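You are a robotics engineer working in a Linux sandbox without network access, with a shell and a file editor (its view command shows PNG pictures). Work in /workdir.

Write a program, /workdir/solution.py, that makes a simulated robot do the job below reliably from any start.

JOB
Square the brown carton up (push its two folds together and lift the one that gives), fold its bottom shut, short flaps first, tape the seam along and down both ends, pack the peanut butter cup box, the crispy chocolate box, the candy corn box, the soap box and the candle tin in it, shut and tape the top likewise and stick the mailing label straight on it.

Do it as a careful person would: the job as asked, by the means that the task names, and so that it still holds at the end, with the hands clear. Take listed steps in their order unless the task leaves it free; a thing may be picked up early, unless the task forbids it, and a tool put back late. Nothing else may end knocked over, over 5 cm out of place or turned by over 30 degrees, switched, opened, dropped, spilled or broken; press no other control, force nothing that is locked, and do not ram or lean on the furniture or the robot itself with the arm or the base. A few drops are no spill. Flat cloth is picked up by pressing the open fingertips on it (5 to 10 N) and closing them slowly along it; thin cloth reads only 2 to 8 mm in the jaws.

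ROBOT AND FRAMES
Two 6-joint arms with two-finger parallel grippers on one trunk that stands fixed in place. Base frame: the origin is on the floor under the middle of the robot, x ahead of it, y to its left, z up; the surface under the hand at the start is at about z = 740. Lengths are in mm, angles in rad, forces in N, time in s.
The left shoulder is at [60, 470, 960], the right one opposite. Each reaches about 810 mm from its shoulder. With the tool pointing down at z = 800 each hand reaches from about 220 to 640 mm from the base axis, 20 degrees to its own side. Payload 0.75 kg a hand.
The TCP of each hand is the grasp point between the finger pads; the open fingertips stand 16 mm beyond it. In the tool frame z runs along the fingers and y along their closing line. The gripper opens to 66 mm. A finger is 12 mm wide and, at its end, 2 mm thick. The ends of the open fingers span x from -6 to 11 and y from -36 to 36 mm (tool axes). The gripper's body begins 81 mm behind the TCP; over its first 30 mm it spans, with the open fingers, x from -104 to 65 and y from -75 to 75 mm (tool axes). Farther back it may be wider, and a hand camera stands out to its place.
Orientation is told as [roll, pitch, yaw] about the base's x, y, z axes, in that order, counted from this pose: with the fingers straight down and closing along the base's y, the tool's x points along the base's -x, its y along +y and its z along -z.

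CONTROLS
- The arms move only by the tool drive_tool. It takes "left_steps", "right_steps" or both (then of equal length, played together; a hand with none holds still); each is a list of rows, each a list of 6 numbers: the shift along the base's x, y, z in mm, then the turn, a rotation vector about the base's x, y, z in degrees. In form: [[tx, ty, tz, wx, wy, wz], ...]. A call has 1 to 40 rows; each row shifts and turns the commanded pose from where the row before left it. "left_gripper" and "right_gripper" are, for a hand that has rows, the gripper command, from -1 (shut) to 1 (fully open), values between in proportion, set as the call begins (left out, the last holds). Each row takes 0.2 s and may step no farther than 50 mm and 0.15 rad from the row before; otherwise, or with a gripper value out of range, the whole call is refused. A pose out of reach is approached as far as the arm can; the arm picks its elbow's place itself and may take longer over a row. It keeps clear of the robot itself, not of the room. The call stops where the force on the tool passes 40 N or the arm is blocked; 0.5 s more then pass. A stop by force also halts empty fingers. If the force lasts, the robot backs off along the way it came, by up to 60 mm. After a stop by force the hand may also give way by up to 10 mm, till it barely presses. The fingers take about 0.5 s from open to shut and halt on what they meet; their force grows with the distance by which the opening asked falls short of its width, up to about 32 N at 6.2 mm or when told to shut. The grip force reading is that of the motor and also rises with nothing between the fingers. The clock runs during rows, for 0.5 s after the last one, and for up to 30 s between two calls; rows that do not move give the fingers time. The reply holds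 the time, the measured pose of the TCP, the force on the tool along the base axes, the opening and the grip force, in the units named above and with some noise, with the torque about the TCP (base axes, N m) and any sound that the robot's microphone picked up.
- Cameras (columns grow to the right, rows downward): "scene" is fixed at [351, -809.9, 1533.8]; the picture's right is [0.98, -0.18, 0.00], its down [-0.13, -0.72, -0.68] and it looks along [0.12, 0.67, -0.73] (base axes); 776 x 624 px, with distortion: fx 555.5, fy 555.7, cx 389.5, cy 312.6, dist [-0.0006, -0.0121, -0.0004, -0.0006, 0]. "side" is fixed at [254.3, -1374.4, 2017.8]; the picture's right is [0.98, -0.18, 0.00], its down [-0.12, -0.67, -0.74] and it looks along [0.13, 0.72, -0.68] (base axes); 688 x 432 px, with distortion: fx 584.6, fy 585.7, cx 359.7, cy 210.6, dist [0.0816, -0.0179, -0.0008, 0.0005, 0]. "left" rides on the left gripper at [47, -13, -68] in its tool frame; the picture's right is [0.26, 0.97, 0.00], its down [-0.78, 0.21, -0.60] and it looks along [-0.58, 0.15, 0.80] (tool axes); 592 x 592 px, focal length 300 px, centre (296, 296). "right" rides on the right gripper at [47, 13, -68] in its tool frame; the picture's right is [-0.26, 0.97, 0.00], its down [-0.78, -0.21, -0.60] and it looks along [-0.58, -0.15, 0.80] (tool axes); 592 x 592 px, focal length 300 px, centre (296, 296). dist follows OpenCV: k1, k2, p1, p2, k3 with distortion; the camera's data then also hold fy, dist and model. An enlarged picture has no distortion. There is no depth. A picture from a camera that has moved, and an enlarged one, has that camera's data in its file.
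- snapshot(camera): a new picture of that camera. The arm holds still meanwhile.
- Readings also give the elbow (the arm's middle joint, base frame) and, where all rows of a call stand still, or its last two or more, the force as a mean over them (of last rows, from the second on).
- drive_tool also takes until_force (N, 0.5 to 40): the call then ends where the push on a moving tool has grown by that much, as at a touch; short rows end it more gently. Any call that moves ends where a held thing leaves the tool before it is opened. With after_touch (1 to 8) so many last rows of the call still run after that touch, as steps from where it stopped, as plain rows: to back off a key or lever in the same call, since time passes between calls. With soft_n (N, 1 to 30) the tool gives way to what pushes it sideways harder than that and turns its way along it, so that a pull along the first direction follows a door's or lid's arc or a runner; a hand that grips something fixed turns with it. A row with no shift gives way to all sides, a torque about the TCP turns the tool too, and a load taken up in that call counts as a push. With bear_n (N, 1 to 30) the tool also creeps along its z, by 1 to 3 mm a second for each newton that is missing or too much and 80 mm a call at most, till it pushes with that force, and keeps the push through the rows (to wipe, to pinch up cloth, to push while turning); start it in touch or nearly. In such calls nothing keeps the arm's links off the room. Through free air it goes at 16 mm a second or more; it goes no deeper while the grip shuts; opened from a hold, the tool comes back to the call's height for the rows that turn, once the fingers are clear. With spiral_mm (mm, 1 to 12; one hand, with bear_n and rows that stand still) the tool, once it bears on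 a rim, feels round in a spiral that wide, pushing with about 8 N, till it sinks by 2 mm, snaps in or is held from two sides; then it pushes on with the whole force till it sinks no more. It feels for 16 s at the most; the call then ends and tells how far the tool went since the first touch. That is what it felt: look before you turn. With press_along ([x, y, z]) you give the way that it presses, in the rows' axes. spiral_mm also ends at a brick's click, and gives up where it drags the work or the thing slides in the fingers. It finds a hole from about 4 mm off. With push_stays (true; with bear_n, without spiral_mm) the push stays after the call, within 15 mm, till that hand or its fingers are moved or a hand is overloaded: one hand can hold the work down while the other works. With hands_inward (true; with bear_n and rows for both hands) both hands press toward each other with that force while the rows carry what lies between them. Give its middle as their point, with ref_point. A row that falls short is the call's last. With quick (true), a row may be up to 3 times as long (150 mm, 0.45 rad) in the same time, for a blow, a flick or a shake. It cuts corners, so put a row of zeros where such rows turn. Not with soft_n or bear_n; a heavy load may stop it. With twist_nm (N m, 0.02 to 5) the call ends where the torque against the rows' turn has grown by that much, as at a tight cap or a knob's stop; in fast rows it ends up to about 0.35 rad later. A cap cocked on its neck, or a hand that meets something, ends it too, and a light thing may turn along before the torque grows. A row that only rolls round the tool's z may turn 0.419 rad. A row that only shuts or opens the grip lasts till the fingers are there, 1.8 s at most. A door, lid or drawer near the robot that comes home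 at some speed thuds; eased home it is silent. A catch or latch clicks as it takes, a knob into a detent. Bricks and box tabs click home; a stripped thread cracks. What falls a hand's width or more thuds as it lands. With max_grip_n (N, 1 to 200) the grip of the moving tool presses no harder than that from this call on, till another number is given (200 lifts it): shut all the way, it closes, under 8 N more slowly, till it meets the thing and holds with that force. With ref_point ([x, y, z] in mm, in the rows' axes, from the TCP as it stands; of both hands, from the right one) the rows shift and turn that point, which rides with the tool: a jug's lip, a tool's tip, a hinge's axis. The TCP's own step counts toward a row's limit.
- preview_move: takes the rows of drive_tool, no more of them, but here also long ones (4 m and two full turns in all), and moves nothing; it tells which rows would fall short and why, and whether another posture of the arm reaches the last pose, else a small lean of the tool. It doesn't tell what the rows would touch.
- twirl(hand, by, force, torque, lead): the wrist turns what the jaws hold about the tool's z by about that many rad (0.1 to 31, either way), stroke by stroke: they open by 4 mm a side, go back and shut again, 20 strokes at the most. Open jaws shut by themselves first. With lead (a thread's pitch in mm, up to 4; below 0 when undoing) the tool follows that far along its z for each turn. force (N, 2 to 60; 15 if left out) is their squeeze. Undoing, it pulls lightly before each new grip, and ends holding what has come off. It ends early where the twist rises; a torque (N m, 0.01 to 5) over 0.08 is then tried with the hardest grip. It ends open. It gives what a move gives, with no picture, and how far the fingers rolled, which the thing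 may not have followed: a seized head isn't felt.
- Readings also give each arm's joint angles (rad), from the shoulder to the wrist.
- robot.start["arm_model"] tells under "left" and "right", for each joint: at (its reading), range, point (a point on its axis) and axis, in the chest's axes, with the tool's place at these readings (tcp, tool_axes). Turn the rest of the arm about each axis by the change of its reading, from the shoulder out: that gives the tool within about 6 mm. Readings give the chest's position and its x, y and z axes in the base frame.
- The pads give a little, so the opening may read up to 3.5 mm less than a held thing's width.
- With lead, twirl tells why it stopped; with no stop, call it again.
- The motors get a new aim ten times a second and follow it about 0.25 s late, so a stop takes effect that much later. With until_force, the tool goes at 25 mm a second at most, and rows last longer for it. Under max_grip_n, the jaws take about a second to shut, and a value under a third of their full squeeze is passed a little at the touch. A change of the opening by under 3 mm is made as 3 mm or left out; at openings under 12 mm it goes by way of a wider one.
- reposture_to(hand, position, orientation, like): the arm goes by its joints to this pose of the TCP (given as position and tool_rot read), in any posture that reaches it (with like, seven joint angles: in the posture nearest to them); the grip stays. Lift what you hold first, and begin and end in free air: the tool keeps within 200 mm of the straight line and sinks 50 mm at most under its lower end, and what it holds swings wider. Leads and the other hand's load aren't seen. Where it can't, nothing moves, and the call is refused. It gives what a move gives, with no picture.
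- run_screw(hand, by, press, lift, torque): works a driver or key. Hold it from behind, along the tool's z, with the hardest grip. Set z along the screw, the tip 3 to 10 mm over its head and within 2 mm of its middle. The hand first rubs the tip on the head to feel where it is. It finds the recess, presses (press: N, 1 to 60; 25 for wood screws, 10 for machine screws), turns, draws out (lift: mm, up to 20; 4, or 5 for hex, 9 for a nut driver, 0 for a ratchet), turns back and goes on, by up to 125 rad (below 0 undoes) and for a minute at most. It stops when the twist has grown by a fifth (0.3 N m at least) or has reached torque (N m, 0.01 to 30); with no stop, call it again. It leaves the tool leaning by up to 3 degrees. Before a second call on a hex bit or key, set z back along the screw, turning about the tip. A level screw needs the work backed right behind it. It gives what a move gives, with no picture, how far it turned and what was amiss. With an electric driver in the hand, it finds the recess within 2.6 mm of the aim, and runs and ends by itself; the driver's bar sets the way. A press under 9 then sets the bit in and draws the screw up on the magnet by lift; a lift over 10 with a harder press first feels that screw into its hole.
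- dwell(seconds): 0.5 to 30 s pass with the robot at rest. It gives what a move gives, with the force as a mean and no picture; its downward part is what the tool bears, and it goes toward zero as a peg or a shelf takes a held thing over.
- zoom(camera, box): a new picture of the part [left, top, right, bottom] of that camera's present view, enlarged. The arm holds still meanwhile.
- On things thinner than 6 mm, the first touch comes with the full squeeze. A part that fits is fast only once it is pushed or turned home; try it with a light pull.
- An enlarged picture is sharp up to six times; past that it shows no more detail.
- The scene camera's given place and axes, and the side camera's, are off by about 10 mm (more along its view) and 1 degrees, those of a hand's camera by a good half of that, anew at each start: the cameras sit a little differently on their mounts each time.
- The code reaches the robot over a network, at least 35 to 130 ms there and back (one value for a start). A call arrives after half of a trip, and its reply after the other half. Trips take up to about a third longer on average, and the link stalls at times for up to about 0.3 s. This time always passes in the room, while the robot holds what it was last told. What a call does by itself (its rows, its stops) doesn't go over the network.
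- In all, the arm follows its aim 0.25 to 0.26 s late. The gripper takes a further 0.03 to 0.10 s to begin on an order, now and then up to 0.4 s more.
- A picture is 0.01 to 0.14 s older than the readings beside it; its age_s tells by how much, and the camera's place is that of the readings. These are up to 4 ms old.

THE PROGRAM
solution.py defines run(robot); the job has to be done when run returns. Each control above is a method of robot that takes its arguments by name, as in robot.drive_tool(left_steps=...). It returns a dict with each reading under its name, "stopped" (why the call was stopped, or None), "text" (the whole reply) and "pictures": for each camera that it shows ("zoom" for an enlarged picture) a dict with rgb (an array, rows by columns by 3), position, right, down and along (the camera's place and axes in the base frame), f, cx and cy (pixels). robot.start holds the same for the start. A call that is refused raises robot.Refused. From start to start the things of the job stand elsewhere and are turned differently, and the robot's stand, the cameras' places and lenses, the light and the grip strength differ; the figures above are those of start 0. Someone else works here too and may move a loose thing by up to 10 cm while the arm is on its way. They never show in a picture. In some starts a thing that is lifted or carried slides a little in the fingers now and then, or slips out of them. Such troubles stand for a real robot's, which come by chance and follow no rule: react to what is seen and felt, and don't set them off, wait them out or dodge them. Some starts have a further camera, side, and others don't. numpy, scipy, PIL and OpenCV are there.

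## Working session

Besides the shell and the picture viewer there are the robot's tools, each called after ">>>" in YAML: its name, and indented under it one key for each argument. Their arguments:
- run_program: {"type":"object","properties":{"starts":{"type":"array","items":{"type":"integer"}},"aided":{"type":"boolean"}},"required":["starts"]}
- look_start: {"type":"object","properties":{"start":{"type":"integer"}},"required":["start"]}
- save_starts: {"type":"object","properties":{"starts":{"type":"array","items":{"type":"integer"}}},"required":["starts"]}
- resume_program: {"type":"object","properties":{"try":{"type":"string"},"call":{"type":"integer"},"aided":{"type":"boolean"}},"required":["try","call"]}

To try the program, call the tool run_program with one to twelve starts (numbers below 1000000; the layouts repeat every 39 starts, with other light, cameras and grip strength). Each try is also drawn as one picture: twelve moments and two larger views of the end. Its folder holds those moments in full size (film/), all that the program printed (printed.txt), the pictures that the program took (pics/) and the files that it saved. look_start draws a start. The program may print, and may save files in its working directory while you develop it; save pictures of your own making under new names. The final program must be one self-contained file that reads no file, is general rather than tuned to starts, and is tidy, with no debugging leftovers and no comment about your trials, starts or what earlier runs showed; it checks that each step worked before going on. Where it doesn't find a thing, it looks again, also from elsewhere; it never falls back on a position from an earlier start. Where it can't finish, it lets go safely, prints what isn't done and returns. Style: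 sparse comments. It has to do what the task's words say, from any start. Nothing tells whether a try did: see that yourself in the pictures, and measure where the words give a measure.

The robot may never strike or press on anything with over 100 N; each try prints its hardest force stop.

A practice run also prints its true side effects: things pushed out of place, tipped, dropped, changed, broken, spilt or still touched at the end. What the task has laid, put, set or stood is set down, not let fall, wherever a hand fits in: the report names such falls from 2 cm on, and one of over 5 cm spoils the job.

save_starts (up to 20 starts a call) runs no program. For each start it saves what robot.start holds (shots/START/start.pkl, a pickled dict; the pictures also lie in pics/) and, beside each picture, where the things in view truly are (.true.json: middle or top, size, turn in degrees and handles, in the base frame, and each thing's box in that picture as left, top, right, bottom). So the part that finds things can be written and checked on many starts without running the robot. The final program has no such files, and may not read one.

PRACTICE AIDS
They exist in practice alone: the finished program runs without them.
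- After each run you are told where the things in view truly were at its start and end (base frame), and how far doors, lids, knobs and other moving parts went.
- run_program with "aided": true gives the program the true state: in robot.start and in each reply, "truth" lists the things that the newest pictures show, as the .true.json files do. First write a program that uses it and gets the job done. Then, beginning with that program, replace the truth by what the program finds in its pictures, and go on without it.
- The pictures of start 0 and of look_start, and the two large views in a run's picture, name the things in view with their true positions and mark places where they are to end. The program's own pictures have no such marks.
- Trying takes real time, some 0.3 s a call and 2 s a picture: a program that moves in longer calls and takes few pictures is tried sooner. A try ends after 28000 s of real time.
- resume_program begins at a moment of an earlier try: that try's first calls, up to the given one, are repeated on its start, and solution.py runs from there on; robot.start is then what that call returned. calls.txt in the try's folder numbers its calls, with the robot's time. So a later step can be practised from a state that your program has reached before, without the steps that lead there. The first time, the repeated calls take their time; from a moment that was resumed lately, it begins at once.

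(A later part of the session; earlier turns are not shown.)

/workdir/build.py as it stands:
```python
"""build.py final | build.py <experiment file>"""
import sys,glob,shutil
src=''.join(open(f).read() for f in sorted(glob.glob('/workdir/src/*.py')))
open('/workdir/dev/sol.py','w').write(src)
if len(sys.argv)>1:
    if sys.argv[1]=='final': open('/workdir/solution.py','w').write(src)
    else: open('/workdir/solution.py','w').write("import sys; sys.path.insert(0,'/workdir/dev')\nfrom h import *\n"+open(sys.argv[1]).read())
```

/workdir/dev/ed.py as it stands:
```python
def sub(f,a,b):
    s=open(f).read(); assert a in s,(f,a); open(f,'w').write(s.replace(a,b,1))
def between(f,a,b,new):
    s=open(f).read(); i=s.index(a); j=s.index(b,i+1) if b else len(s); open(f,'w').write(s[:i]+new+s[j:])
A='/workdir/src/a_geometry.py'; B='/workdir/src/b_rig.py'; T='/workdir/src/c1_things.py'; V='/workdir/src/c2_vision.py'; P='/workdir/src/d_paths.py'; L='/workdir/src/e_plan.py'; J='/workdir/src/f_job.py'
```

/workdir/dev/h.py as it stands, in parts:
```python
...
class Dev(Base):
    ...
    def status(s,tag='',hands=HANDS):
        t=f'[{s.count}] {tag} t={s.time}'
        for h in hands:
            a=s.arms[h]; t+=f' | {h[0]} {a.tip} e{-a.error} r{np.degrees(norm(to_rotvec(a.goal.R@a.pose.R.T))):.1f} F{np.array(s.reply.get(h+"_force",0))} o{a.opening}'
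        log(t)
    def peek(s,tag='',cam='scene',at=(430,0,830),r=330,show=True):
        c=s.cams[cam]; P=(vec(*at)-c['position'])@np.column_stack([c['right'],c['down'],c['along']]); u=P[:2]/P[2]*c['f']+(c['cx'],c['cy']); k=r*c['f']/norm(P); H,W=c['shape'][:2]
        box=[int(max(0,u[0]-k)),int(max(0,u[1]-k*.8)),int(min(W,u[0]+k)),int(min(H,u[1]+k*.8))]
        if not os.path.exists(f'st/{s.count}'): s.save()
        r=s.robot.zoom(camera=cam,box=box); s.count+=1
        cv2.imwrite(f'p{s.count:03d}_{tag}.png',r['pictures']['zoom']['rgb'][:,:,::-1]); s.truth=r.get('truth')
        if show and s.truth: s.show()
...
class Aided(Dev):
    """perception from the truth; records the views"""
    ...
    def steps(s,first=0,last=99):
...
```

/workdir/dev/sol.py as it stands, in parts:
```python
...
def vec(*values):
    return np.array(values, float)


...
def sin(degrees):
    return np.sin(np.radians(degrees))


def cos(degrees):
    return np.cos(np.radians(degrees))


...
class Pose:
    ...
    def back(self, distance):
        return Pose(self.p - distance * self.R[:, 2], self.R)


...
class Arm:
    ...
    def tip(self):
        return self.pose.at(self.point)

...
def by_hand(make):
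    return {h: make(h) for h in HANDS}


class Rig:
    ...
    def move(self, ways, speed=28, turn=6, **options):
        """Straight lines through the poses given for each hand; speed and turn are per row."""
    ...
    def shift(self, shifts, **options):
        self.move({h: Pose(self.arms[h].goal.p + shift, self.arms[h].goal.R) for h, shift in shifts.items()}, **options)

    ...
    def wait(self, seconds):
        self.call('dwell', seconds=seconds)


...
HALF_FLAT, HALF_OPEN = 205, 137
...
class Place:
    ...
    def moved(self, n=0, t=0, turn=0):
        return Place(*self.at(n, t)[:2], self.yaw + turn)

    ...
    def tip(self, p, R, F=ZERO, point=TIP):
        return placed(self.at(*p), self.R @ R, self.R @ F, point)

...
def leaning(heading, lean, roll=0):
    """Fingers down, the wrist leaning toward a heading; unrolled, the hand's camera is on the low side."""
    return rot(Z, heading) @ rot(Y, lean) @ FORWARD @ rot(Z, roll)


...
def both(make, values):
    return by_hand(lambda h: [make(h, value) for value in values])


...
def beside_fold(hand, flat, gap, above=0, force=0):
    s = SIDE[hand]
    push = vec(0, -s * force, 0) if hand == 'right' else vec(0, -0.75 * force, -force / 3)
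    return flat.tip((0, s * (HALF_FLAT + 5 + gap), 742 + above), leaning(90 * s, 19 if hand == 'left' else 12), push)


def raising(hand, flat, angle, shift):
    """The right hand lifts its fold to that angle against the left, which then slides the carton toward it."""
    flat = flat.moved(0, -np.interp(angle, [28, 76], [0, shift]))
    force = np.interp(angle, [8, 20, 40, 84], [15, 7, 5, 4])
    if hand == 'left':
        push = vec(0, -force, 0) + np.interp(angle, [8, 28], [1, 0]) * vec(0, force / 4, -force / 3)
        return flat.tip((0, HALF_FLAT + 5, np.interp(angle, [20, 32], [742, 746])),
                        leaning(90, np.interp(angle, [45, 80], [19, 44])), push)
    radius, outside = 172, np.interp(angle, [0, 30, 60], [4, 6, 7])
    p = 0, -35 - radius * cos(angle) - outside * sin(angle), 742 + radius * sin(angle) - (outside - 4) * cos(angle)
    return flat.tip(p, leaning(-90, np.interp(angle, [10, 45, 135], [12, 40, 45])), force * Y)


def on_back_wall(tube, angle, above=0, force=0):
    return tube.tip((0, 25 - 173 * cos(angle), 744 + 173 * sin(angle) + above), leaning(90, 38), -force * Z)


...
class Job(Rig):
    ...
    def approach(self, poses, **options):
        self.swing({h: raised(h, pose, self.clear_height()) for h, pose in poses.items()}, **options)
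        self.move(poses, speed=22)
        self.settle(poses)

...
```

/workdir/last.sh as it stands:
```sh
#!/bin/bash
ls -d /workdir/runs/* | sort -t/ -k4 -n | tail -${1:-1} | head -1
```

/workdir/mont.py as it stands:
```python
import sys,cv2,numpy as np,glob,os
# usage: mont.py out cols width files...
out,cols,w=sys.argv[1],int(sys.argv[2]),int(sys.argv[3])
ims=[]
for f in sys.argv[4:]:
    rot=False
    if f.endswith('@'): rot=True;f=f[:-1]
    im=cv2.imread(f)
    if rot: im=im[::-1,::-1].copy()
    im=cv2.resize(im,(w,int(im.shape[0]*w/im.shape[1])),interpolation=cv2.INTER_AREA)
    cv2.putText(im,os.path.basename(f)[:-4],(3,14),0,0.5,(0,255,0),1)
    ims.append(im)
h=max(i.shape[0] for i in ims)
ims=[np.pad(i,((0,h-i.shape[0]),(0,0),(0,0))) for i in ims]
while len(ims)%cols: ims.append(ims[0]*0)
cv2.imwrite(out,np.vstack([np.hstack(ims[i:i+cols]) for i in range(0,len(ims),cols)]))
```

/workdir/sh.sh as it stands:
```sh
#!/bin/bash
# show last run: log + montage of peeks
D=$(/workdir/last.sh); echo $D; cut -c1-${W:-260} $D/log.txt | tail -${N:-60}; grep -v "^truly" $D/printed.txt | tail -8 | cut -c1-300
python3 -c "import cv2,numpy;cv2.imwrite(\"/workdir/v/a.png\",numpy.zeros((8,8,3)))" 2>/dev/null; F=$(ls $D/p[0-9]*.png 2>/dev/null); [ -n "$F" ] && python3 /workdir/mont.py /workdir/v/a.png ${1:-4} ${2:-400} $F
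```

View /workdir/v/a.png

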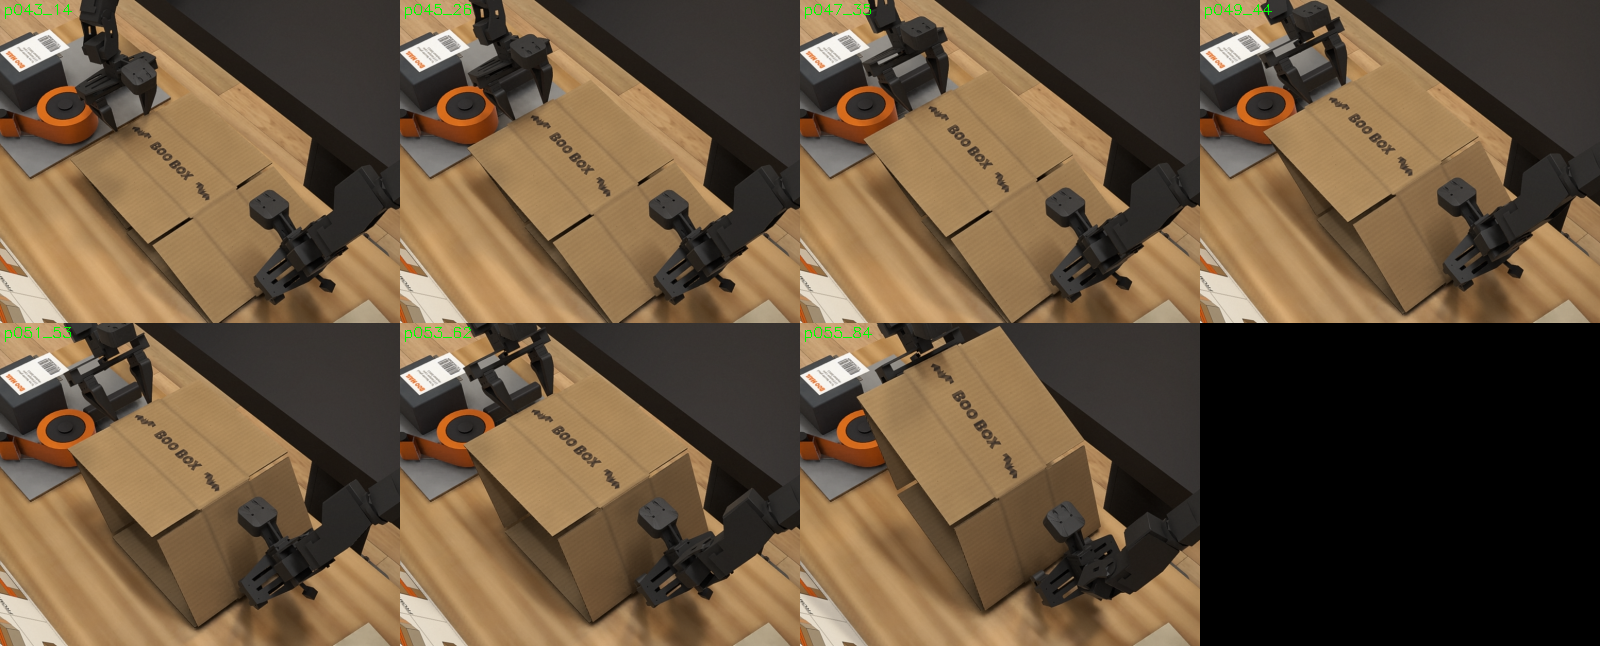

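```bash
cd /workdir && python3 - <<'E'
import sys; sys.path.insert(0,'dev')
from ed import *
between(P,"def raising","def on_back_wall",'''def raising(hand, flat, angle, shift):
    """The right fingers lift their fold to that angle and then lean over it, while the left ones push against them."""
    flat = flat.moved(0, -np.interp(angle, [28, 76], [0, shift]))
    force = np.interp(angle, [14, 26, 40, 60, 84], [15, 11, 7, 4.5, 4])
    if hand == 'left':
        push = vec(0, -force, 0) + np.interp(angle, [14, 28], [1, 0]) * vec(0, force / 4, -force / 3)
        return flat.tip((0, HALF_FLAT + 5, np.interp(angle, [20, 32], [742, 745])),
                        leaning(90, np.interp(angle, [45, 80], [19, 44])), push)
    p = 0, -35 - 170 * cos(angle) - 4 * sin(angle), 743 + 170 * sin(angle)
    touch = vec(-1, 0, 16) + np.interp(angle, [20, 50], [0, 1]) * vec(-6, 0, -16)
    lean = np.interp(angle, [20, 45, 84], [12, 2, -10])
    return flat.tip(p, leaning(-90, lean), force * vec(0, 1, -sin(angle) / 2), touch)


''')
sub(P,"tube.tip((0, 25 - 173 * cos(angle),","tube.tip((0, 85 - 173 * cos(angle),")
E
cat > exp/e3.py <<'E'
def run(robot):
    b=Aided(robot,'072_start16',35); self=b
    flat=self.box; shift=82; tube=flat.moved(0,85-shift)
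    self.approach(by_hand(lambda h: beside_fold(h, flat, 9, 16)))
    self.move(both(lambda h, way: beside_fold(h, flat, *way), [(6, 1), (0, 0, 2), (0, 0, 15)]), speed=5); b.status('pushed')
    A=[2,26,44,62,84]
    for a0,a1 in zip(A,A[1:]):
        self.move(both(lambda h, angle: raising(h, flat, angle, shift), steps(a0, a1, 3))); b.status(str(a1)); b.peek(str(a1),cam='side' if 0 else 'scene')
    aside = self.arms['left'].goal.back(0) + 35 * flat.t
    self.move({'left': [aside + 40 * Z, aside + 190 * Z, on_back_wall(tube, 82, 35)]}); b.status('left up'); b.peek('up')
    self.move({'left': on_back_wall(tube, 82, 0, 7)}, speed=8); b.status('on'); b.peek('on')
    self.shift({'right': 30 * Z - 60 * flat.t}); b.tr()
    self.move({'left': [on_back_wall(tube, angle, 0, 7) for angle in steps(82, 135, 4.5)]}); b.status('135'); b.peek('135')
    self.wait(10)
    self.move({'left': [on_back_wall(tube, angle, 0, angle / 10 - 6.5) for angle in steps(135, 90, 7.5)] + [on_back_wall(tube, 90, 40)]}); b.peek('end')
E
python3 build.py exp/e3.py
```

```text
(no output)
```

>>> resume_program:
  try: "072_start16"
  call: 35
  aided: true

```text
start 16: the program ran to its end; ended at 90 s after 25 calls; force stops 0; side effects: none; picture: runs/074_start16/film.png
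truly, at the start (base frame, mm): brown carton middle [439.0, 75.0, 742.0], turned -90.0 degrees; peanut butter cup box middle [611.0, 437.0, 760.0], turned -6.0 degrees; brown carton inside top [394.0, 75.0, 828.0], turned -90.0 degrees; crispy chocolate box middle [601.0, 345.0, 759.0], turned -4.0 degrees; candy corn box middle [477.0, 452.0, 761.0], turned -9.0 degrees; soap box middle [472.0, 359.0, 761.0], turned -6.0 degrees; candle tin middle [384.0, 408.0, 764.0], turned -96.0 degrees; mailing label middle [464.0, -469.0, 821.0], turned -90.0 degrees; brown carton back bottom flap middle [345.0, -95.0, 752.0], turned to 0.0 degrees (shut 90.0, open 0.0); brown carton front bottom flap middle [345.0, 75.0, 742.0], turned to 0.0 degrees (shut 90.0, open 0.0); brown carton left bottom flap middle [349.0, 110.0, 749.0], turned to 0.0 degrees (shut 90.0, open 0.0); brown carton back wall middle [439.0, -95.0, 752.0], turned to 178.0 degrees (shut 90.0, open 0.0); brown carton right bottom flap middle [349.0, -130.0, 745.0], turned to -0.0 degrees (shut 90.0, open 0.0); brown carton left wall middle [439.0, 110.0, 749.0], turned to 2.0 degrees (shut 90.0, open 0.0); brown carton right wall middle [439.0, -130.0, 745.0], turned to 2.0 degrees (shut 90.0, open 0.0); brown carton back top flap middle [533.0, -95.0, 752.0], turned to 0.0 degrees (shut 90.0, open 0.0)
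truly, at the end (base frame, mm): brown carton middle [423.0, 90.0, 742.0], turned -90.0 degrees; peanut butter cup box middle [611.0, 437.0, 760.0], turned -6.0 degrees; brown carton inside top [378.0, 90.0, 828.0], turned -90.0 degrees; crispy chocolate box middle [601.0, 345.0, 759.0], turned -4.0 degrees; candy corn box middle [477.0, 452.0, 761.0], turned -9.0 degrees; soap box middle [472.0, 359.0, 761.0], turned -6.0 degrees; candle tin middle [384.0, 408.0, 764.0], turned -96.0 degrees; mailing label middle [464.0, -469.0, 821.0], turned -90.0 degrees; brown carton left wall middle [423.0, 133.0, 779.0], turned to 23.3 degrees (shut 90.0, open 0.0); brown carton back wall middle [423.0, -66.0, 813.0], turned to 156.7 degrees (shut 90.0, open 0.0); brown carton right wall middle [423.0, -109.0, 776.0], turned to 23.3 degrees (shut 90.0, open 0.0); black tape gun middle [458.0, -326.0, 775.0], turned 0.0 degrees; brown carton left top flap middle [513.0, 133.0, 779.0], turned to 0.3 degrees (shut 90.0, open 0.0); brown carton left bottom flap middle [333.0, 133.0, 779.0], turned to 0.3 degrees (shut 90.0, open 0.0); brown carton right bottom flap middle [333.0, -108.0, 776.0], turned to 0.8 degrees (shut 90.0, open 0.0); brown carton right top flap middle [513.0, -109.0, 776.0], turned to 0.0 degrees (shut 90.0, open 0.0)
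truly, parts that move: brown carton back bottom flap turns from 90 (shut) to 0 (open) degrees: 0 at the start, 0 to 0.2 on the way, 0.2 at the end; brown carton front bottom flap turns from 90 (shut) to 0 (open) degrees: 0 at the start, 0 to 0.1 on the way, 0 at the end; brown carton left bottom flap turns from 90 (shut) to 0 (open) degrees: 0 at the start, 0 to 0.3 on the way, 0.3 at the end; brown carton back wall turns from 90 (shut) to 0 (open) degrees: 178 at the start, 98.8 to 178 on the way, 156.7 at the end; brown carton right bottom flap turns from 90 (shut) to 0 (open) degrees: -0 at the start, -0 to 0.8 on the way, 0.8 at the end; brown carton left wall turns from 90 (shut) to 0 (open) degrees: 2 at the start, 2 to 81.2 on the way, 23.3 at the end; brown carton right wall turns from 90 (shut) to 0 (open) degrees: 2 at the start, 2 to 81.2 on the way, 23.3 at the end; brown carton back top flap turns from 90 (shut) to 0 (open) degrees: 0 at the start, 0 to 0.3 on the way, 0.3 at the end
```

```bash
cd /workdir && W=230 ./sh.sh 4 400 | sed 's/np.float64//g'
```

```text
/workdir/runs/074_start16
[41] pushed t=56.9 | l [426.3 208.  740.9] e[ 1.3  1.  -1.1] r0.6 F[-5.4 19.5  7.9] o66.0 | r [ 428.1 -212.1  742.1] e[3.1 0.9 0.1] r0.9 F[ -5.3 -24.6   7.4] o66.0
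[42] 26 t=59.4 | l [425.5 207.8 741. ] e[ 0.5  0.8 -2.5] r0.6 F[ 0.1 13.2 -3.7] o66.0 | r [ 423.1 -195.   814.1] e[-1.9  3.1  0.7] r0.2 F[ -0.7 -12.2   0.9] o66.0
      C [426.0, 81.0, 742.0] y-90.0 t0, back wall=152, left B=0, left T=0, left wall=28, right B=0, right T=-0, right wall=28
[44] 44 t=61.6 | l [425.2 182.  743.1] e[ 0.2  2.4 -1.9] r0.4 F[-3.3 10.4  0.2] o66.0 | r [ 423.1 -199.2  850. ] e[-1.9  0.5  2.1] r0.3 F[-0.9 -8.6  1.3] o66.0
      C [426.0, 54.0, 743.0] y-90.0 t1, back B=0, back wall=138, left B=0, left T=0, left wall=42, right B=0, right T=-0, right wall=42
[46] 62 t=63.9 | l [428.  155.5 742.2] e[ 3.   6.6 -2.8] r0.6 F[-0.3  7.2  1.5] o66.0 | r [ 425.1 -190.3  880.6] e[0.1 1.  2.8] r0.4 F[-3.1 -8.4  3.3] o66.0
      C [428.0, 28.0, 743.0] y-90.0 t1, back B=0, back wall=122, left B=0, left T=0, left wall=58, right B=0, right T=-0, right wall=58
[48] 84 t=66.5 | l [431.5 132.2 743.6] e[ 6.5  7.2 -1.4] r0.6 F[0.  7.9 3.1] o66.0 | r [ 426.7 -154.6  905.7] e[1.7 0.7 7.5] r1.0 F[-3.9 -7.4  6.7] o66.0
      C [430.0, 6.0, 745.0] y-91.0 t1, back B=0, back wall=99, left B=0, left T=0, left wall=81, right B=0, right T=-0, right wall=81
[50] left up t=69.7 | l [424.5  61.2 947.5] e[-0.5  0.3 -2.8] r0.5 F[-4.3  2.3 -1.1] o66.0 | r [ 416.8 -142.8  900.1] e[-8.2 12.6  1.9] r1.2 F[-1.1 -2.2  0.5] o66.0
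      C [423.0, 90.0, 742.0] y-90.0 t0, back B=0, back T=0, back wall=157, left T=0, left wall=23, right B=1, right T=0, right wall=23
[52] on t=71.5 | l [421.4  62.8 906.7] e[-3.6  1.9 -8.6] r1.1 F[0.4 0.2 1.3] o66.0 | r [ 416.8 -142.8  900.1] e[-8.2 12.6  1.9] r1.2 F[-1.2 -1.7 -0.3] o66.0
      C [423.0, 90.0, 742.0] y-90.0 t0, back B=0, back T=0, back wall=157, left B=0, left wall=23, right B=1, right T=0, right wall=23
      C [423.0, 90.0, 742.0] y-90.0 t0, back B=0, back T=0, back wall=157, front B=0, left B=0, left T=0, left wall=23, right wall=23
[56] 135 t=76.6 | l [423.8 209.2 859.9] e[-1.2  1.8 -6.4] r1.1 F[ 1.7 -0.5  1.4] o66.0 | r [ 425.1 -218.2  927.1] e[ 0.1 -2.8 -1.1] r0.1 F[4.1 2.9 1.7] o66.0
      C [423.0, 90.0, 742.0] y-90.0 t0, back wall=157, front B=0, front T=0, left B=0, left T=0, left wall=23, right wall=23
      C [423.0, 90.0, 742.0] y-90.0 t0, back wall=157, left B=0, left T=0, left wall=23, right B=1, right T=0, right wall=23
```

View /workdir/v/a.png

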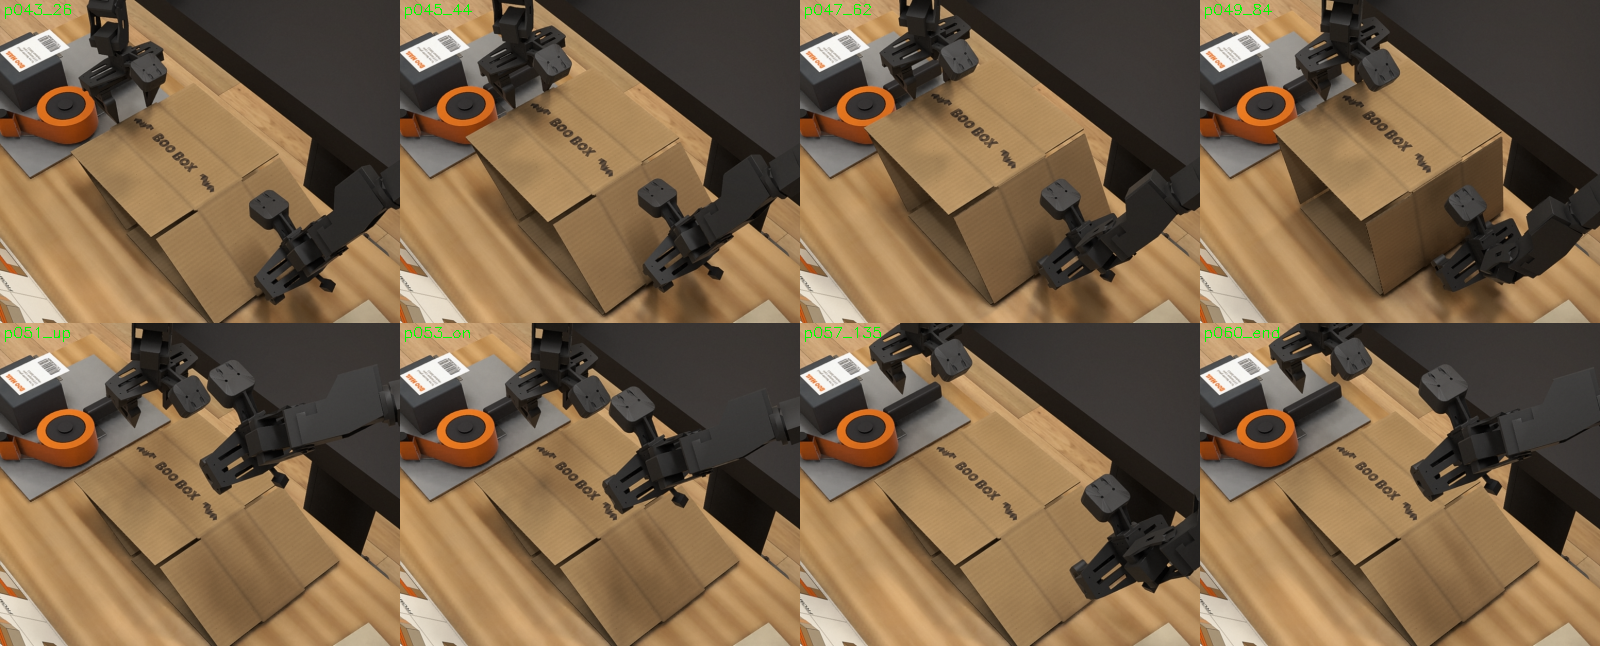

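```bash
cd /workdir && ls && wc -l src/*.py
```

```text
build.py
dev
exp
last.sh
mont.py
pics
runs
sh.sh
shots
solution.py
src
start0
v
  169 src/a_geometry.py
  144 src/b_rig.py
   72 src/c1_things.py
   79 src/c2_vision.py
  204 src/d_paths.py
  131 src/e_plan.py
  413 src/f_job.py
 1212 total
```

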